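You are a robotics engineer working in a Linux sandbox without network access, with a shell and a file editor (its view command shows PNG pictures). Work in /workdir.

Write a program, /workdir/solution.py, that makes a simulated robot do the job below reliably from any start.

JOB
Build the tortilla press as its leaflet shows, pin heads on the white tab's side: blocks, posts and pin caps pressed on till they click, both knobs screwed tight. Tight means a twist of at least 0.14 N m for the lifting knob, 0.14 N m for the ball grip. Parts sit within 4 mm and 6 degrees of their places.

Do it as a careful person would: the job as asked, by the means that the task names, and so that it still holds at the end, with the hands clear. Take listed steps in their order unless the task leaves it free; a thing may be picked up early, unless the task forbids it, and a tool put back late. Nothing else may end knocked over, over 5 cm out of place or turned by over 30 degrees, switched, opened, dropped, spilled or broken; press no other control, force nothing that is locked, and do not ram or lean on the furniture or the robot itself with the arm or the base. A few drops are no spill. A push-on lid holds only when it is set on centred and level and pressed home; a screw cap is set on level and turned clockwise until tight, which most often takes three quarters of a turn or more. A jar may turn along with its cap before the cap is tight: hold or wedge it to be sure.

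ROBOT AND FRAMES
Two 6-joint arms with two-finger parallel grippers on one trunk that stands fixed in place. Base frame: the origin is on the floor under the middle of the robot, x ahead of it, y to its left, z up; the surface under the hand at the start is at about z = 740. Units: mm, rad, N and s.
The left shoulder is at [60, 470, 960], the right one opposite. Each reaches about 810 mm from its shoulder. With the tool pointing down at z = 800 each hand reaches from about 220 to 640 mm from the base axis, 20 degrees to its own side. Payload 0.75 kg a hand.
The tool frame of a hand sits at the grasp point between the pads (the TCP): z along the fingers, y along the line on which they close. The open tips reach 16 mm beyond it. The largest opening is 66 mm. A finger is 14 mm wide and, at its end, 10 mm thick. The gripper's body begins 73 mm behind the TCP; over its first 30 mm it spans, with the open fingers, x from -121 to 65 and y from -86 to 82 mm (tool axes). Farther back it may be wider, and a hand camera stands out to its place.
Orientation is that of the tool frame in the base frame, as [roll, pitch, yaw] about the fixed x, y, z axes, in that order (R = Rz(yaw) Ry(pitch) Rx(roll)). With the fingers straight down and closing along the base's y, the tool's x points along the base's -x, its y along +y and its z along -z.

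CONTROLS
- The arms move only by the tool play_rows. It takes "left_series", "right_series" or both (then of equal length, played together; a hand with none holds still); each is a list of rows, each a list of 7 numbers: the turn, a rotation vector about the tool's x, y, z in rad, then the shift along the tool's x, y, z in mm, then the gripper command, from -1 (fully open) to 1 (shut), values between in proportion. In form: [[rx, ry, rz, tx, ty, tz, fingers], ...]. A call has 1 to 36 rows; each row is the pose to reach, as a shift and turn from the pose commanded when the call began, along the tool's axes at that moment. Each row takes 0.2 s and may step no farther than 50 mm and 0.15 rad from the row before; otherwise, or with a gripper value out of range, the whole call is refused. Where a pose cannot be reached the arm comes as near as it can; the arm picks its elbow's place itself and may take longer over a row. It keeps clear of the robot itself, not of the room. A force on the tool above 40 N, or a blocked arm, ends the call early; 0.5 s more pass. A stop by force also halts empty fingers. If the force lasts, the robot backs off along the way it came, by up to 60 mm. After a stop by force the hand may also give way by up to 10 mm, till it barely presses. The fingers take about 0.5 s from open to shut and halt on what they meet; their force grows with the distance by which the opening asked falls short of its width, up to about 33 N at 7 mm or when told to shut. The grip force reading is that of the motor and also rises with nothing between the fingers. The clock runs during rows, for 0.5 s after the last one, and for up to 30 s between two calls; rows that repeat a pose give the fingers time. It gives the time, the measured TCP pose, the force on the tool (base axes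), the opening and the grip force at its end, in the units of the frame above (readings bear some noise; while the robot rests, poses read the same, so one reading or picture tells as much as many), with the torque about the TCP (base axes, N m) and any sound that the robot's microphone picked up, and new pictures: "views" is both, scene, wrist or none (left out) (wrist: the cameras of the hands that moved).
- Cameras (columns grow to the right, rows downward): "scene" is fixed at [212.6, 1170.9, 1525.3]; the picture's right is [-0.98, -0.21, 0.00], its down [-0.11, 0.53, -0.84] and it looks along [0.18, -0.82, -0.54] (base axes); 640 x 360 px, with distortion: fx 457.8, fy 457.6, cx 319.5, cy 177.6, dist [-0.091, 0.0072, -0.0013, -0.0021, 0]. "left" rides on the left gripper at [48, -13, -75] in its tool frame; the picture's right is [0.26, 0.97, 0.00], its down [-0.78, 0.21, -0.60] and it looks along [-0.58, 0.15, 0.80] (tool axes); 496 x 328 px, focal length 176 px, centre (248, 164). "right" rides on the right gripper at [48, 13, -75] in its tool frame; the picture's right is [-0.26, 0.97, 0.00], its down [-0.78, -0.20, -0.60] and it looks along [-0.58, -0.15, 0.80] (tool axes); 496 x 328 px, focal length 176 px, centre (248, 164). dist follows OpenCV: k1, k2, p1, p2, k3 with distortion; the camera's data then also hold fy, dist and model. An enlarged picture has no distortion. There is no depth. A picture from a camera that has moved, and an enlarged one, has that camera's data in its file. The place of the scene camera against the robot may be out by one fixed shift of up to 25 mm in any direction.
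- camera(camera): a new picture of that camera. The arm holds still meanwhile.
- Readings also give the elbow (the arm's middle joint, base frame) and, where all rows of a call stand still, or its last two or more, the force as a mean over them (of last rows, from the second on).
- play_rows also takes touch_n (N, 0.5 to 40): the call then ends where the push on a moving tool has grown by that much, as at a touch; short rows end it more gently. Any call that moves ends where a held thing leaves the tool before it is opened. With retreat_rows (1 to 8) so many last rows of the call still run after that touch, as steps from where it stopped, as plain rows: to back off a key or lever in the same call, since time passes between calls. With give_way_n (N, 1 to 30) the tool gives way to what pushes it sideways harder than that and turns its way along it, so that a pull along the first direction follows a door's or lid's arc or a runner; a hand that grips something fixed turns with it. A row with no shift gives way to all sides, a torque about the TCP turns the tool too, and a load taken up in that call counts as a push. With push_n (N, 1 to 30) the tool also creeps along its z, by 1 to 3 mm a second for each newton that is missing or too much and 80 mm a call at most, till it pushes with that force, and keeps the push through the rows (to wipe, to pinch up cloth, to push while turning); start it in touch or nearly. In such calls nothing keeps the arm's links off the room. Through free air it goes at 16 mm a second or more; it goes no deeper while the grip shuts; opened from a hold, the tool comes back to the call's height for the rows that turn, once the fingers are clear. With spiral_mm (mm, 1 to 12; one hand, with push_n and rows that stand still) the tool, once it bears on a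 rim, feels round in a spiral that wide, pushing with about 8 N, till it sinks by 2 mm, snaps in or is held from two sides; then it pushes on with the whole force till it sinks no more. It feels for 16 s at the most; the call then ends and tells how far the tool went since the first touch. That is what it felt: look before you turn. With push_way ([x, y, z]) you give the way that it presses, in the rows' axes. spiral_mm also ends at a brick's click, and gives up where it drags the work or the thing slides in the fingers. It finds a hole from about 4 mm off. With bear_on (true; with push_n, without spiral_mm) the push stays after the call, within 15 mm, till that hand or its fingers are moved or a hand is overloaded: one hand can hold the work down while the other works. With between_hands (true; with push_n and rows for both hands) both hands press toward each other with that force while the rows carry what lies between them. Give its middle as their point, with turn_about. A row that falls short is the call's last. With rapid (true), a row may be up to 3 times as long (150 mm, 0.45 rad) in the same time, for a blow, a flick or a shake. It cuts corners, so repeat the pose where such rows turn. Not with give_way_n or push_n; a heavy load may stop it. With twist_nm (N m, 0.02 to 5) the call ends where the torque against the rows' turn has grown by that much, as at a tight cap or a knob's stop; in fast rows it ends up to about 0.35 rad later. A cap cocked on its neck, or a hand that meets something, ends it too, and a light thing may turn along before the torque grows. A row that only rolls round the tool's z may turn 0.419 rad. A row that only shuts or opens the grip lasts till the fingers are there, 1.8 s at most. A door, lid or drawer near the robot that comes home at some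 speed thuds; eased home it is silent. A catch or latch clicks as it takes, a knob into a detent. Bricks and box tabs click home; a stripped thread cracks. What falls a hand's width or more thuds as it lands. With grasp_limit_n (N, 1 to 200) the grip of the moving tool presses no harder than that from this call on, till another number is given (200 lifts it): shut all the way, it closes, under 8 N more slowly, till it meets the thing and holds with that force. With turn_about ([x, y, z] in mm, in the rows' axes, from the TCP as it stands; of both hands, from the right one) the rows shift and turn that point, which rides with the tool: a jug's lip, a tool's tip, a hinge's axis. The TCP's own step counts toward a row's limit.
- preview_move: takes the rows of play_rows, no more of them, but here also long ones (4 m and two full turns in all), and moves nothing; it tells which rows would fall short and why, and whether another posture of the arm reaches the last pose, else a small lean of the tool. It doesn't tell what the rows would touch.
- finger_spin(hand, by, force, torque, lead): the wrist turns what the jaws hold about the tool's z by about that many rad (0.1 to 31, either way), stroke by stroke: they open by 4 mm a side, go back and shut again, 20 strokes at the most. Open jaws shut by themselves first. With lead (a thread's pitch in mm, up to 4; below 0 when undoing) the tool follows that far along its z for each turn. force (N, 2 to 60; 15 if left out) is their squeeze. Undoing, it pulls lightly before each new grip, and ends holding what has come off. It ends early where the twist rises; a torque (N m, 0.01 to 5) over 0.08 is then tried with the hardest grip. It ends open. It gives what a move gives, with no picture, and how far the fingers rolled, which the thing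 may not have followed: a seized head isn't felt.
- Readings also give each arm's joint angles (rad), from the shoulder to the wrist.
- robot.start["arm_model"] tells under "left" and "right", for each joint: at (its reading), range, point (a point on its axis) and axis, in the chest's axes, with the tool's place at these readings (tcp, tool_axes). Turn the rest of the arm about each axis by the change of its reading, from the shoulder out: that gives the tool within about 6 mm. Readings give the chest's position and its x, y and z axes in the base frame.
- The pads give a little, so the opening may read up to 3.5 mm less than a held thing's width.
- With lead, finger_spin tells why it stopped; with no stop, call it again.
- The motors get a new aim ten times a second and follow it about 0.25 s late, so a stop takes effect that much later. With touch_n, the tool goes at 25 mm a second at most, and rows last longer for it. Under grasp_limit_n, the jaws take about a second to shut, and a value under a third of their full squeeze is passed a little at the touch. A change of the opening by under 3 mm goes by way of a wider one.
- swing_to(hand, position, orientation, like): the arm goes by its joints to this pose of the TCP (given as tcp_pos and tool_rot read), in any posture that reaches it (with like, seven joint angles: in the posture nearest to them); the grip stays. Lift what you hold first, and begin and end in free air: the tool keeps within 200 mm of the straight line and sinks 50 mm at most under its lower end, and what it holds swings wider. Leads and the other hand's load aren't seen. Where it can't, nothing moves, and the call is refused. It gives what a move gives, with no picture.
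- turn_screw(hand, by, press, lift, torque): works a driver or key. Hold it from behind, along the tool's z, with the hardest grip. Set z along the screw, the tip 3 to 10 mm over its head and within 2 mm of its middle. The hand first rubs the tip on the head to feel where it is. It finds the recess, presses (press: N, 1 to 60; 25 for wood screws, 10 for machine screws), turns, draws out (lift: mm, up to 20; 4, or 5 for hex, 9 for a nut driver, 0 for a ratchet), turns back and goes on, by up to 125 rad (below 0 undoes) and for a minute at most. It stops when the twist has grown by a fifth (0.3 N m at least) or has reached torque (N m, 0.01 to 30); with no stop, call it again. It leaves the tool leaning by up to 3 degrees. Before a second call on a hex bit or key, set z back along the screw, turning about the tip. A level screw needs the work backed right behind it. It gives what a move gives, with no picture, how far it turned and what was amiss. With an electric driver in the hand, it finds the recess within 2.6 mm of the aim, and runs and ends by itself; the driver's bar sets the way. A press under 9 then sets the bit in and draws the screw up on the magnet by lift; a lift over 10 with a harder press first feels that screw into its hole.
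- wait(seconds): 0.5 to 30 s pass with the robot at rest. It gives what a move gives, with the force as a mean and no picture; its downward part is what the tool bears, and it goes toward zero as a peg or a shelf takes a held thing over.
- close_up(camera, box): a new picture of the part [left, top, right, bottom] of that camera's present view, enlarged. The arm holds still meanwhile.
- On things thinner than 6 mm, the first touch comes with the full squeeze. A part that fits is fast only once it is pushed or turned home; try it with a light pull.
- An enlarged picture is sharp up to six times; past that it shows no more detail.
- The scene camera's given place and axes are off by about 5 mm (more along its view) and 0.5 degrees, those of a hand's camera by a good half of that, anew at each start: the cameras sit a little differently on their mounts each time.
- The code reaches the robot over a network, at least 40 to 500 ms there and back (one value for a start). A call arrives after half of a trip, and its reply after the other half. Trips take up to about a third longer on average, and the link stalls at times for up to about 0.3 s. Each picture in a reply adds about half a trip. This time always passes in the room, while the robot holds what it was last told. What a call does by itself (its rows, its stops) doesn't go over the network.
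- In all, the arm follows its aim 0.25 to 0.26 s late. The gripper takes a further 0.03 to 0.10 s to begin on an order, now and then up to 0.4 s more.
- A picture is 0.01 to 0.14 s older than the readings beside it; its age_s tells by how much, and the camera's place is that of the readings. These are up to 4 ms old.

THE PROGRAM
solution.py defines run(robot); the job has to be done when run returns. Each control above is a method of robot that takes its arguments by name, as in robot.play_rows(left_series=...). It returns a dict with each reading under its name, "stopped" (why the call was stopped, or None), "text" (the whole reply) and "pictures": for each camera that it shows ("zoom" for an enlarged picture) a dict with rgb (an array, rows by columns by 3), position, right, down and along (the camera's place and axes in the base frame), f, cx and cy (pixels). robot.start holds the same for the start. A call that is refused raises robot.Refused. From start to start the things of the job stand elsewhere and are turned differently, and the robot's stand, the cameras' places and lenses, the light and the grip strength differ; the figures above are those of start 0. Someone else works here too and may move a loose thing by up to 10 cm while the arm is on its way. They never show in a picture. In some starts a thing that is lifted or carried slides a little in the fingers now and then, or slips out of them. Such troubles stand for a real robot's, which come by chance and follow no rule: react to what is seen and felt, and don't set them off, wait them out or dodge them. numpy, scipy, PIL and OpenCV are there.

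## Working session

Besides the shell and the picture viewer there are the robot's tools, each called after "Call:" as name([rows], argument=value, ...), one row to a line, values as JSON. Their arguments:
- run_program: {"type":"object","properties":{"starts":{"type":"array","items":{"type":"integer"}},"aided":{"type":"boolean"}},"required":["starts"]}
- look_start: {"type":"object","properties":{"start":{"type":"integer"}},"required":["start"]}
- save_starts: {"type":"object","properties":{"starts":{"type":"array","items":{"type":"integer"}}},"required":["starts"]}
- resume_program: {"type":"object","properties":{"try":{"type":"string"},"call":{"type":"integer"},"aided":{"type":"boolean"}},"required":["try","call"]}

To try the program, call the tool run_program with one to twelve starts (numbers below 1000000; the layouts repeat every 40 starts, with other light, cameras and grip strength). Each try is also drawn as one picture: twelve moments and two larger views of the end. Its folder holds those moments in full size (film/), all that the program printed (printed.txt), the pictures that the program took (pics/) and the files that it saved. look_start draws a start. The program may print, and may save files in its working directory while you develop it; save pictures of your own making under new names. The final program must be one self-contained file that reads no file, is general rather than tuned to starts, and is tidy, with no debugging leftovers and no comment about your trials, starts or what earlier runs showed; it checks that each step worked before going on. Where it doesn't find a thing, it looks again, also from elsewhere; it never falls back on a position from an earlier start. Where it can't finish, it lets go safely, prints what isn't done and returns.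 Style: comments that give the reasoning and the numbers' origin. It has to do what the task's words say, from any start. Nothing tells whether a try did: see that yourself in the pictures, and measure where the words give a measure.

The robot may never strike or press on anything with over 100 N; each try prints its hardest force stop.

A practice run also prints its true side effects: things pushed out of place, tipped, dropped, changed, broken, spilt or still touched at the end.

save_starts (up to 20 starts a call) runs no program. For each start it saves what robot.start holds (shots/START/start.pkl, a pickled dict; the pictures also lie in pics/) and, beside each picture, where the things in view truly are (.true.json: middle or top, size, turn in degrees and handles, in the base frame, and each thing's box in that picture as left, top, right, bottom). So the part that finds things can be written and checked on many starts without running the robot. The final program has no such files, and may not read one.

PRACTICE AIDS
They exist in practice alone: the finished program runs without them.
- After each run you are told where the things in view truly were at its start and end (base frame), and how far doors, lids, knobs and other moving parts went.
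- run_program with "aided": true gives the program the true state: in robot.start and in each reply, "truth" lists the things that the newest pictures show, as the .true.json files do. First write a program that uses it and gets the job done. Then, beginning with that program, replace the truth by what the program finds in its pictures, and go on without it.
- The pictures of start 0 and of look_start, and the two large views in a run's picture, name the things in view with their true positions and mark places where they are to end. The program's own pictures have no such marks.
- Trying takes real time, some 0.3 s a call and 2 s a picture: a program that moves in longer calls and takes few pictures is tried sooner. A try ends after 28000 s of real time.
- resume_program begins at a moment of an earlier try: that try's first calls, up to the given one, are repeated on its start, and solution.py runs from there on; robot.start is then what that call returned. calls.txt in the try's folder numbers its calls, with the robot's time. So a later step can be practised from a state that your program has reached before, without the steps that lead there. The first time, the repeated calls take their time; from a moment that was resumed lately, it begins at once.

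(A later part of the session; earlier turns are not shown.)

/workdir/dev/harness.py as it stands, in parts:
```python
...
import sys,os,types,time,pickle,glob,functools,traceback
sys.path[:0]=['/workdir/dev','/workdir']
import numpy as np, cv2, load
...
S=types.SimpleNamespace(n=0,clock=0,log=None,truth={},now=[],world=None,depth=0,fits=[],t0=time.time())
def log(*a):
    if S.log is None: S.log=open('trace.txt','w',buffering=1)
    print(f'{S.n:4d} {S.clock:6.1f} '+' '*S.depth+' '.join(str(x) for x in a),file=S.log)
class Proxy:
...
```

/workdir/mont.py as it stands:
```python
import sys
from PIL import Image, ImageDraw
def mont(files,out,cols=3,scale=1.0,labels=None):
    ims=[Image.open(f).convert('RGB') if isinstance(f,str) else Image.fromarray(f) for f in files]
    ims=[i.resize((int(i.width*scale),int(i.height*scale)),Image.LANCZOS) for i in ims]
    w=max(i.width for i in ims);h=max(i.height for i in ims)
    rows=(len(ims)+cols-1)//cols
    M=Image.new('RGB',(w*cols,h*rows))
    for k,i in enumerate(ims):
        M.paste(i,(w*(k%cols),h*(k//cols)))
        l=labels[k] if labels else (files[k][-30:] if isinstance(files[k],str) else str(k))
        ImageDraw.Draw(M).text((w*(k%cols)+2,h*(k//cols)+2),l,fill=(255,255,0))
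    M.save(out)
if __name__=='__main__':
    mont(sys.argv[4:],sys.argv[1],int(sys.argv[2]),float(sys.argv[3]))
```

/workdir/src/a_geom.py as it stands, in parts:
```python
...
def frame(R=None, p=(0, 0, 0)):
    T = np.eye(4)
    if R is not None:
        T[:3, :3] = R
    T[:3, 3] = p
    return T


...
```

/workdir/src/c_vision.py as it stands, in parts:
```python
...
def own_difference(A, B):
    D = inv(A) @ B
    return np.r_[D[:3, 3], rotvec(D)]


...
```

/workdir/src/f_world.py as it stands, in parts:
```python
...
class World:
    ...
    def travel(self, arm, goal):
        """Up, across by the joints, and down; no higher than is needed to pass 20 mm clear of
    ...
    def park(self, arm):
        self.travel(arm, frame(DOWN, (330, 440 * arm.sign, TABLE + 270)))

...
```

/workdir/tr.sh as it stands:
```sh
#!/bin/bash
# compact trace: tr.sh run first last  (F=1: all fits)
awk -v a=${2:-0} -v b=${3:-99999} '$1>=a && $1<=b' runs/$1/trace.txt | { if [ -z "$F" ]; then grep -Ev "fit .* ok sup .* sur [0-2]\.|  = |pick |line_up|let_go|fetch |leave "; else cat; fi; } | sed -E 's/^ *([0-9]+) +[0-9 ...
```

```bash
cd /workdir; W=230 ./tr.sh 026_start3 100 | grep -v "truth post" | cut -c1-200; tail -14 runs/026_start0/calls.txt | cut -c1-150; python3 mont.py v/m.png 3 0.9 runs/026_start0/ov/00{44,53,55,57,59,64}*.jpg
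```

```text
100 glide right [317.5 11.3 823.1] left [1.1 -0.3 0.3] F [-4.1 -10.2 1.4] miss [0.1 0.7 -46.6] turn [-0.4 0.4 0]
102 miss [0.4 1 -46] turn [-0.9 0.5 0.1] [('base',[406,100,756],-91,0,[740,772]),('short pin',[355,10,813],88,90,[803,823])]
103 glide right [328.6 11.3 823.1] left [1.8 0.1 0.7] F [-5.7 -10.5 -0.7] miss [0.3 1 -35.9] turn [-0.3 0.3 -0]
105 miss [0.2 1.3 -35.8] turn [-0.7 0.3 0] [('base',[406,100,756],-91,0,[740,772]),('short pin',[366,10,813],89,89,[803,823])]
106 glide right [339.1 10.9 822.9] left [0.6 -0 0.5] F [-5.8 -12.3 -0.1] miss [-0 1.1 -24.5] turn [-0.5 0.2 0.3]
108 miss [0.2 1.7 -23.8] turn [-0.8 0.2 0.3] [('base',[406,100,756],-91,0,[740,772]),('short pin',[377,9,813],89,89,[802,823])]
109 glide right [350.5 10.5 823] left [2.3 -0.5 1.5] F [-8 -11.4 0.1] miss [-0.5 2 -14.2] turn [-0.5 0.1 0]
111 miss [-0.2 2.5 -13.8] turn [-0.8 0.2 0.1] [('base',[406,100,756],-91,0,[740,772]),('short pin',[388,9,812],89,89,[802,823])]
112 glide right [359 10.1 823] left [2.2 -0.4 1.7] F [-7.8 -12.4 -0.9] miss [-0.5 2.3 -5.8] turn [-0.5 -0 -0.2]
114 miss [0 3.1 -5.3] turn [-1.1 0 -0.2] [('base',[406,100,756],-91,0,[740,772]),('short pin',[396,9,812],89,89,[802,823])]
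116 truth short pin [396,9,811] 89.0 90 [801,822]
116 fingers right 19.5 gap 19.6
117 glide right [336.3 10.5 822.8] left [0.5 -0.2 -0.8] F [4.9 11.1 -3.9] 
118 fingers right 0 gap 0.0
118 back 10.0
119 truth short pin [403,8,811] 89.0 90 [801,822]
119 glide right [354.3 10.1 822.8] left [2.5 0.4 -0.2] F [-6.6 -12.4 1.1] 
121 glide right [336.3 10.5 822.8] left [-1.1 0.7 -0.7] F [6.5 13.6 -3.4] 
122 fingers right 50 gap 50.0
123 glide right [336 10.6 873.6] left [-0.1 0.4 0.5] F [1.1 2 -5.2] 
125 END short pin miss [0.3 2.6 0.6] turn [-1.2 0.3 -0.2] [('base',[406,100,756],-91,0,[740,772]),('short pin',[403,8,811],89,90,[801,822])]
126 #### step cap
126 plan cap18 right width 16 0.6/24 > 0.2/24 [268.8 -27.9 748] False cpu 1.7
126 travel right [535.9 -128.7 826.2]
130 close_in right [535.1 -129 786.5] 0.4/-0.1/0.2 [0.2 0.4 0.1] F [-3 -2.5 1.4]
136 close_in right [534.9 -129 786.4] 2.6/2.3/0.5 1.2/-1.6/0.1 1.8/-1.4/0.5 1.8/1.1/0.5 0.6/0.4/0.2 [0.5 -0.3 -0.4] F [-0.5 1 3.3]
137 glide right [534.9 -129 771.2] left [0.7 1.4 1] F [-0.6 -0.4 4.2] 
138 truth cap [540,-131,757] 98.0 88 [749,765]
138 truth cap [545,-164,757] 97.0 88 [749,766]
138 truth rest [537,-114,748] -82.0 0 [740,757]
138 fingers right 0 gap 14.9
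139 truth long pin [534,-64,758] 98.0 90 [747,768]
139 glide right [535.1 -130.7 800.1] left [1.9 2 4.1] F [0.1 0.8 -5.7] 
140 set_down right [268.8 -27.9 748]
140 travel right [272 -29.8 786.6]
141 > play_rows {} right hand out of reach,approached as far as the arm can: row 16 (row 16: the arm would meet the robot's body; short by 6.0 mm and 0.0 rad)
143 > play_rows {} right hand out of reach,approached as far as the arm can: row 1 (row 1: the arm would meet the robot's body; short by 7.0 mm and 0.035 rad)
144 > play_rows {} right hand out of reach,approached as far as the arm can: row 6 (row 6: the arm would meet the robot's body; short by 4.0 mm and 0.0 rad)
145 > play_rows {} right hand out of reach,approached as far as the arm can: row 7 (row 7: the arm would meet the robot's body; short by 4.0 mm and 0.0 rad)
146 > play_rows {} right hand out of reach,approached as far as the arm can: row 7 (row 7: the arm would meet the robot's body; short by 6.0 mm and 0.017 rad)
147 > play_rows {} right hand out of reach,approached as far as the arm can: row 7 (row 7: the arm would meet the robot's body; short by 4.0 mm and 0.0 rad)
148 > play_rows {} right hand out of reach,approached as far as the arm can: row 7 (row 7: the arm would meet the robot's body; short by 5.0 mm and 0.017 rad)
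149 > play_rows {} right hand out of reach,approached as far as the arm can: row 7 (row 7: the arm would meet the robot's body; short by 5.0 mm and 0.0 rad)
150 > play_rows {} right hand out of reach,approached as far as the arm can: row 7 (row 7: the arm would meet the robot's body; short by 5.0 mm and 0.0 rad)
150 close_in right [271.9 -29.7 769.6] 2.5/23.8/1.9 5.0/24.2/2.0 7.4/24.5/2.0 8.7/24.8/2.2 9.0/25.3/2.0 9.5/24.6/2.6 9.1/25.2/2.5 9.6/25.6/2.5 [-5.4 -7.9 -25.6] F [0.9 2.8 6.3]
151 > play_rows {} right hand out of reach,approached as far as the arm can: row 6 (row 6: the arm would meet the robot's body; short by 5.0 mm and 0.0 rad)
151 glide right [271.9 -29.7 760.6] left [-6.1 -10.6 -34.2] F [1.9 2.3 7] 
152 truth cap [282,-25,748] 60.0 90 [738,758]
152 fingers right 26.9 gap 27.0
153 glide right [278 -19.6 850.1] left [-5 -10.4 -41.4] F [0.1 0.2 -5.1] 
154 plan cap18 left width 16 0.0/11 > 0.5/12 [433.3 8.1 812.3] cpu 0.6
154 travel right [330 -440 1010]
155 travel left [280.5 -21.3 850.1]
157 fit cap FAIL sup 0.36 sur 3.9 n 77 d [0.1 1.9 6.4] [1 -0.5 0.1]
157 !! Trouble('the cap is not where it was')
157 !! Trouble('the cap is not where it was')
51 108.3 s play_rows
52 108.6 s close_up
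53 109.4 s close_up
54 153.1 s finger_spin
55 153.4 s close_up
56 225.6 s finger_spin
57 225.9 s close_up
58 295.4 s finger_spin
59 295.7 s close_up
60 297.2 s play_rows
61 299.6 s play_rows
62 300.0 s close_up
63 300.6 s close_up
64 301.4 s close_up
```

View /workdir/v/m.png

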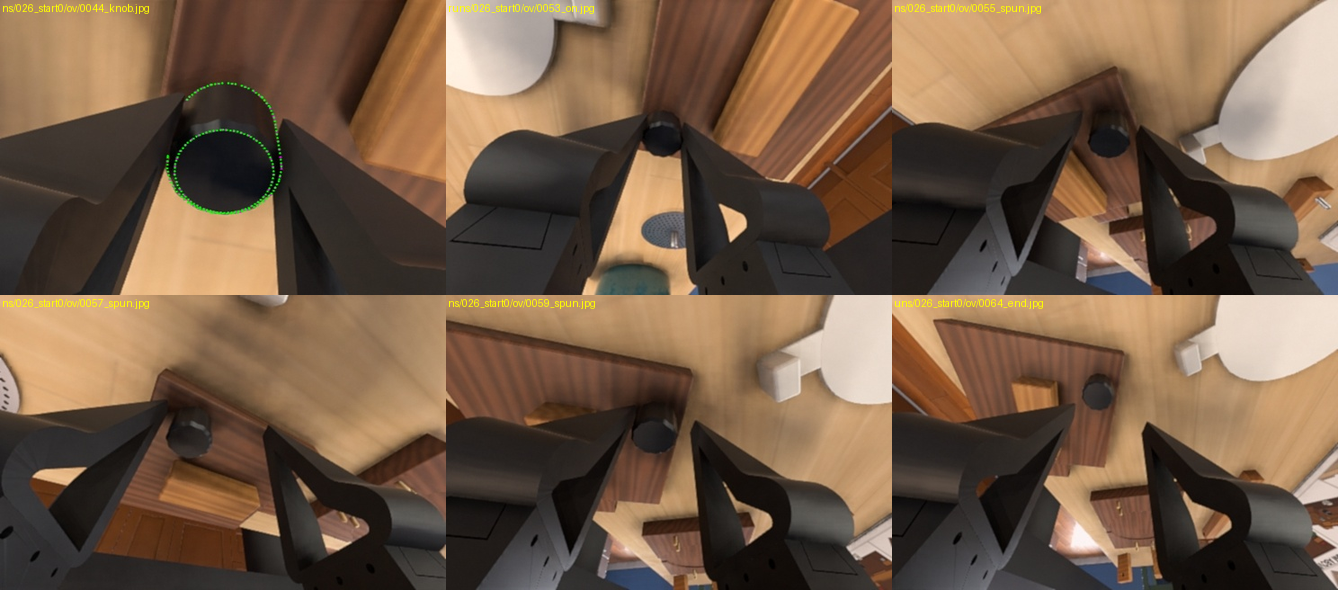

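View /workdir/runs/026_start0/film.png

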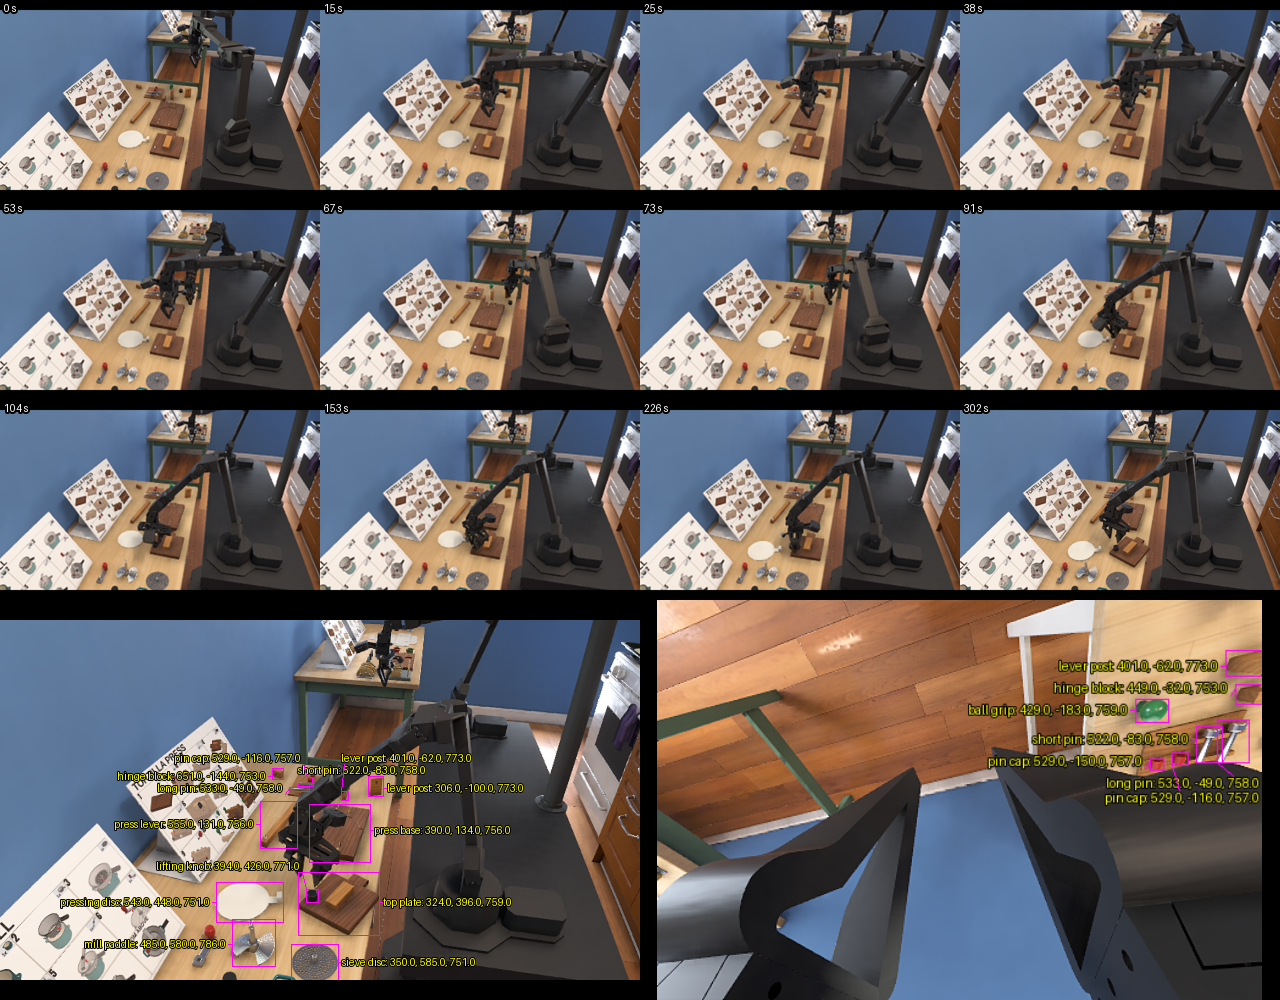

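```bash
cd /workdir; cp solution.py dev/exp026.py; cat > solution.py <<'E'
import sys; sys.path.insert(0,'/workdir/dev')
from harness import *
from prog import *
def run(robot):
    w=S.world=World(Proxy(robot)); L,R=w.arms; out=[]
    w.park(L)
    def test(arm,T):
        d=own_difference(arm.command,T)
        r=robot.preview_move(**{arm.side+'_series':[[*map(float,d[3:]),*map(float,d[:3]),1.0]]})
        return r['text']
    w.travel(R,frame(DOWN,(400,-150,950)))
    print(test(R,frame(DOWN,(150,-100,780))))
    print(test(R,frame(DOWN,(400,-100,780))))
    for y,z,yaw,lean in [(-100,760,0,0),(-100,800,0,0),(-100,850,0,0),(-100,900,0,0),(-100,760,90,0),(-100,760,180,0),(-100,760,0,24),(-100,760,0,-24),(-100,760,0,45),(-100,760,180,-24),(-100,760,180,-40),(-100,760,60,45),(-100,760,90,45),(0,770,0,0),(0,770,30,30),(-250,760,0,0),(-250,760,0,30)]:
        lo,hi=100,400; txt=''
        for k in range(7):
            x=(lo+hi)/2; T=frame(rot(yaw*DEG*Z)@DOWN@rot(-lean*DEG*Y),(x,y,z)); t=test(R,T)
            if 'short' in t or 'body' in t: lo=x; txt=t
            else: hi=x
        T=frame(rot(yaw*DEG*Z)@DOWN@rot(-lean*DEG*Y),(hi,y,z))
        log(y,z,yaw,lean,hi,'tool x',T[:3,0],'z',T[:3,2],txt[:150].replace('\n',' ')); out.append((T,txt))
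    pickle.dump(out,open('body.pkl','wb'))
E
```

```text
(no output)
```

Call:
run_program(starts=[0], aided=true)

```text
start 0: the program ran to its end; ended at 41 s after 123 calls; force stops 0; side effects: none; picture: runs/027_start0/film.png
truly, at the start (base frame, mm): press base middle [390.0, 134.0, 756.0], turned -94.0 degrees; pressing disc middle [525.0, 363.0, 751.0], turned -85.0 degrees; top plate middle [347.0, 360.0, 759.0], turned 88.0 degrees; press lever middle [555.0, 131.0, 756.0], turned -101.0 degrees; long pin middle [533.0, -49.0, 758.0], turned 90.0 degrees; short pin middle [522.0, -83.0, 758.0], turned 90.0 degrees; hinge block middle [651.0, -144.0, 753.0], turned -23.0 degrees; hinge block middle [449.0, -32.0, 753.0], turned 87.0 degrees; lever post middle [401.0, -62.0, 773.0], turned -91.0 degrees; lever post middle [306.0, -100.0, 773.0], turned 25.0 degrees; pin cap middle [529.0, -116.0, 757.0], turned 90.0 degrees; pin cap middle [529.0, -150.0, 757.0], turned 90.0 degrees; lifting knob middle [358.0, -156.0, 750.0], turned 95.0 degrees; ball grip middle [429.0, -183.0, 759.0], turned 23.0 degrees; pin rest middle [529.0, -99.0, 748.0], turned -90.0 degrees
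truly, at the end (base frame, mm): press base middle [390.0, 134.0, 756.0], turned -94.0 degrees; pressing disc middle [525.0, 363.0, 751.0], turned -85.0 degrees; top plate middle [347.0, 360.0, 759.0], turned 88.0 degrees; press lever middle [555.0, 131.0, 756.0], turned -101.0 degrees; long pin middle [533.0, -49.0, 758.0], turned 90.0 degrees; short pin middle [522.0, -83.0, 758.0], turned 90.0 degrees; hinge block middle [651.0, -144.0, 753.0], turned -23.0 degrees; hinge block middle [449.0, -32.0, 753.0], turned 87.0 degrees; lever post middle [401.0, -62.0, 773.0], turned -91.0 degrees; lever post middle [306.0, -100.0, 773.0], turned 25.0 degrees; pin cap middle [529.0, -116.0, 757.0], turned 90.0 degrees; pin cap middle [529.0, -150.0, 757.0], turned 90.0 degrees; lifting knob middle [358.0, -156.0, 750.0], turned 95.0 degrees; ball grip middle [429.0, -183.0, 759.0], turned 23.0 degrees; pin rest middle [529.0, -99.0, 748.0], turned -90.0 degrees; sieve disc middle [350.0, 585.0, 751.0], turned 90.0 degrees
right hand would fall short: row 1 (row 1: the arm would meet the robot's body; short by 52.0 mm and 0.0 rad; no clear posture reaches the last pose from here)
every row is in reach
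```

```bash
cd /workdir; cut -c14-250 runs/027_start0/trace.txt
```

```text
100 760 0 0 233.59375 tool x [-1.  0.  0.] z [ 0.  0. -1.] right hand would fall short: row 1 (row 1: the arm would meet the robot's body; short by 5.0 mm and 0.0 rad; no clear posture reaches the last pose fr
100 800 0 0 189.0625 tool x [-1.  0.  0.] z [ 0.  0. -1.] right hand would fall short: row 1 (row 1: the arm would meet the robot's body; short by 6.0 mm and 0.0 rad; no clear posture reaches the last pose fr
100 850 0 0 184.375 tool x [-1.  0.  0.] z [ 0.  0. -1.] right hand would fall short: row 1 (row 1: the arm would meet the robot's body; short by 3.0 mm and 0.0 rad; no clear posture reaches the last pose fr
100 900 0 0 102.34375 tool x [-1.  0.  0.] z [ 0.  0. -1.] 
100 760 90 0 252.34375 tool x [-0. -1.  0.] z [ 0.  0. -1.] right hand would fall short: row 1 (row 1: the arm would meet the robot's body; short by 4.0 mm and 0.017 rad; no clear posture reaches the last pose 
100 760 180 0 400 tool x [ 1. -0.  0.] z [ 0.  0. -1.] right hand would fall short: row 1 (row 1: joint 6 at its end (1 is at the shoulder); short by 57.0 mm and 0.89 rad; another posture of the arm reache
100 760 0 24 271.09375 tool x [-0.91  0.   -0.41] z [ 0.41  0.   -0.91] right hand would fall short: row 1 (row 1: the arm would meet the robot's body; short by 3.0 mm and 0.0 rad; no clear posture reaches the last pose fr
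100 760 0 -24 182.03125 tool x [-0.91  0.    0.41] z [-0.41  0.   -0.91] right hand would fall short: row 1 (row 1: the arm would meet the robot's body; short by 7.0 mm and 0.017 rad; no clear posture reaches the last pose 
100 760 0 45 313.28125 tool x [-0.71  0.   -0.71] z [ 0.71  0.   -0.71] right hand would fall short: row 1 (row 1: the arm would meet the robot's body; short by 3.0 mm and 0.017 rad; another posture of the arm reaches the 
100 760 180 -24 400 tool x [ 0.91 -0.    0.41] z [ 0.41 -0.   -0.91] right hand would fall short: row 1 (row 1: joint 6 at its end (1 is at the shoulder); short by 69.0 mm and 1.047 rad; another posture of the arm reach
100 760 180 -40 400 tool x [ 0.77 -0.    0.64] z [ 0.64 -0.   -0.77] right hand would fall short: row 1 (row 1: joint 6 at its end (1 is at the shoulder); short by 81.0 mm and 1.222 rad; another posture of the arm reach
100 760 60 45 306.25 tool x [-0.35 -0.61 -0.71] z [ 0.35  0.61 -0.71] right hand would fall short: row 1 (row 1: the arm can't take that pose from this posture; short by 58.0 mm and 0.314 rad; another posture of the arm 
100 760 90 45 261.71875 tool x [-0.   -0.71 -0.71] z [ 0.    0.71 -0.71] right hand would fall short: row 1 (row 1: the arm would meet the robot's body; short by 3.0 mm and 0.017 rad; no clear posture reaches the last pose 
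 770 0 0 203.125 tool x [-1.  0.  0.] z [ 0.  0. -1.] right hand would fall short: row 1 (row 1: the arm would meet the robot's body; short by 6.0 mm and 0.0 rad; no clear posture reaches the last pose fr
 770 30 30 268.75 tool x [-0.75 -0.43 -0.5 ] z [ 0.43  0.25 -0.87] right hand would fall short: row 1 (row 1: the arm would meet the robot's body; short by 6.0 mm and 0.017 rad; no clear posture reaches the last pose 
250 760 0 0 233.59375 tool x [-1.  0.  0.] z [ 0.  0. -1.] right hand would fall short: row 1 (row 1: the arm would meet the robot's body; short by 6.0 mm and 0.0 rad; no clear posture reaches the last pose fr
250 760 0 30 273.4375 tool x [-0.87  0.   -0.5 ] z [ 0.5   0.   -0.87] right hand would fall short: row 1 (row 1: the arm would meet the robot's body; short by 7.0 mm and 0.017 rad; no clear posture reaches the last pose 
```

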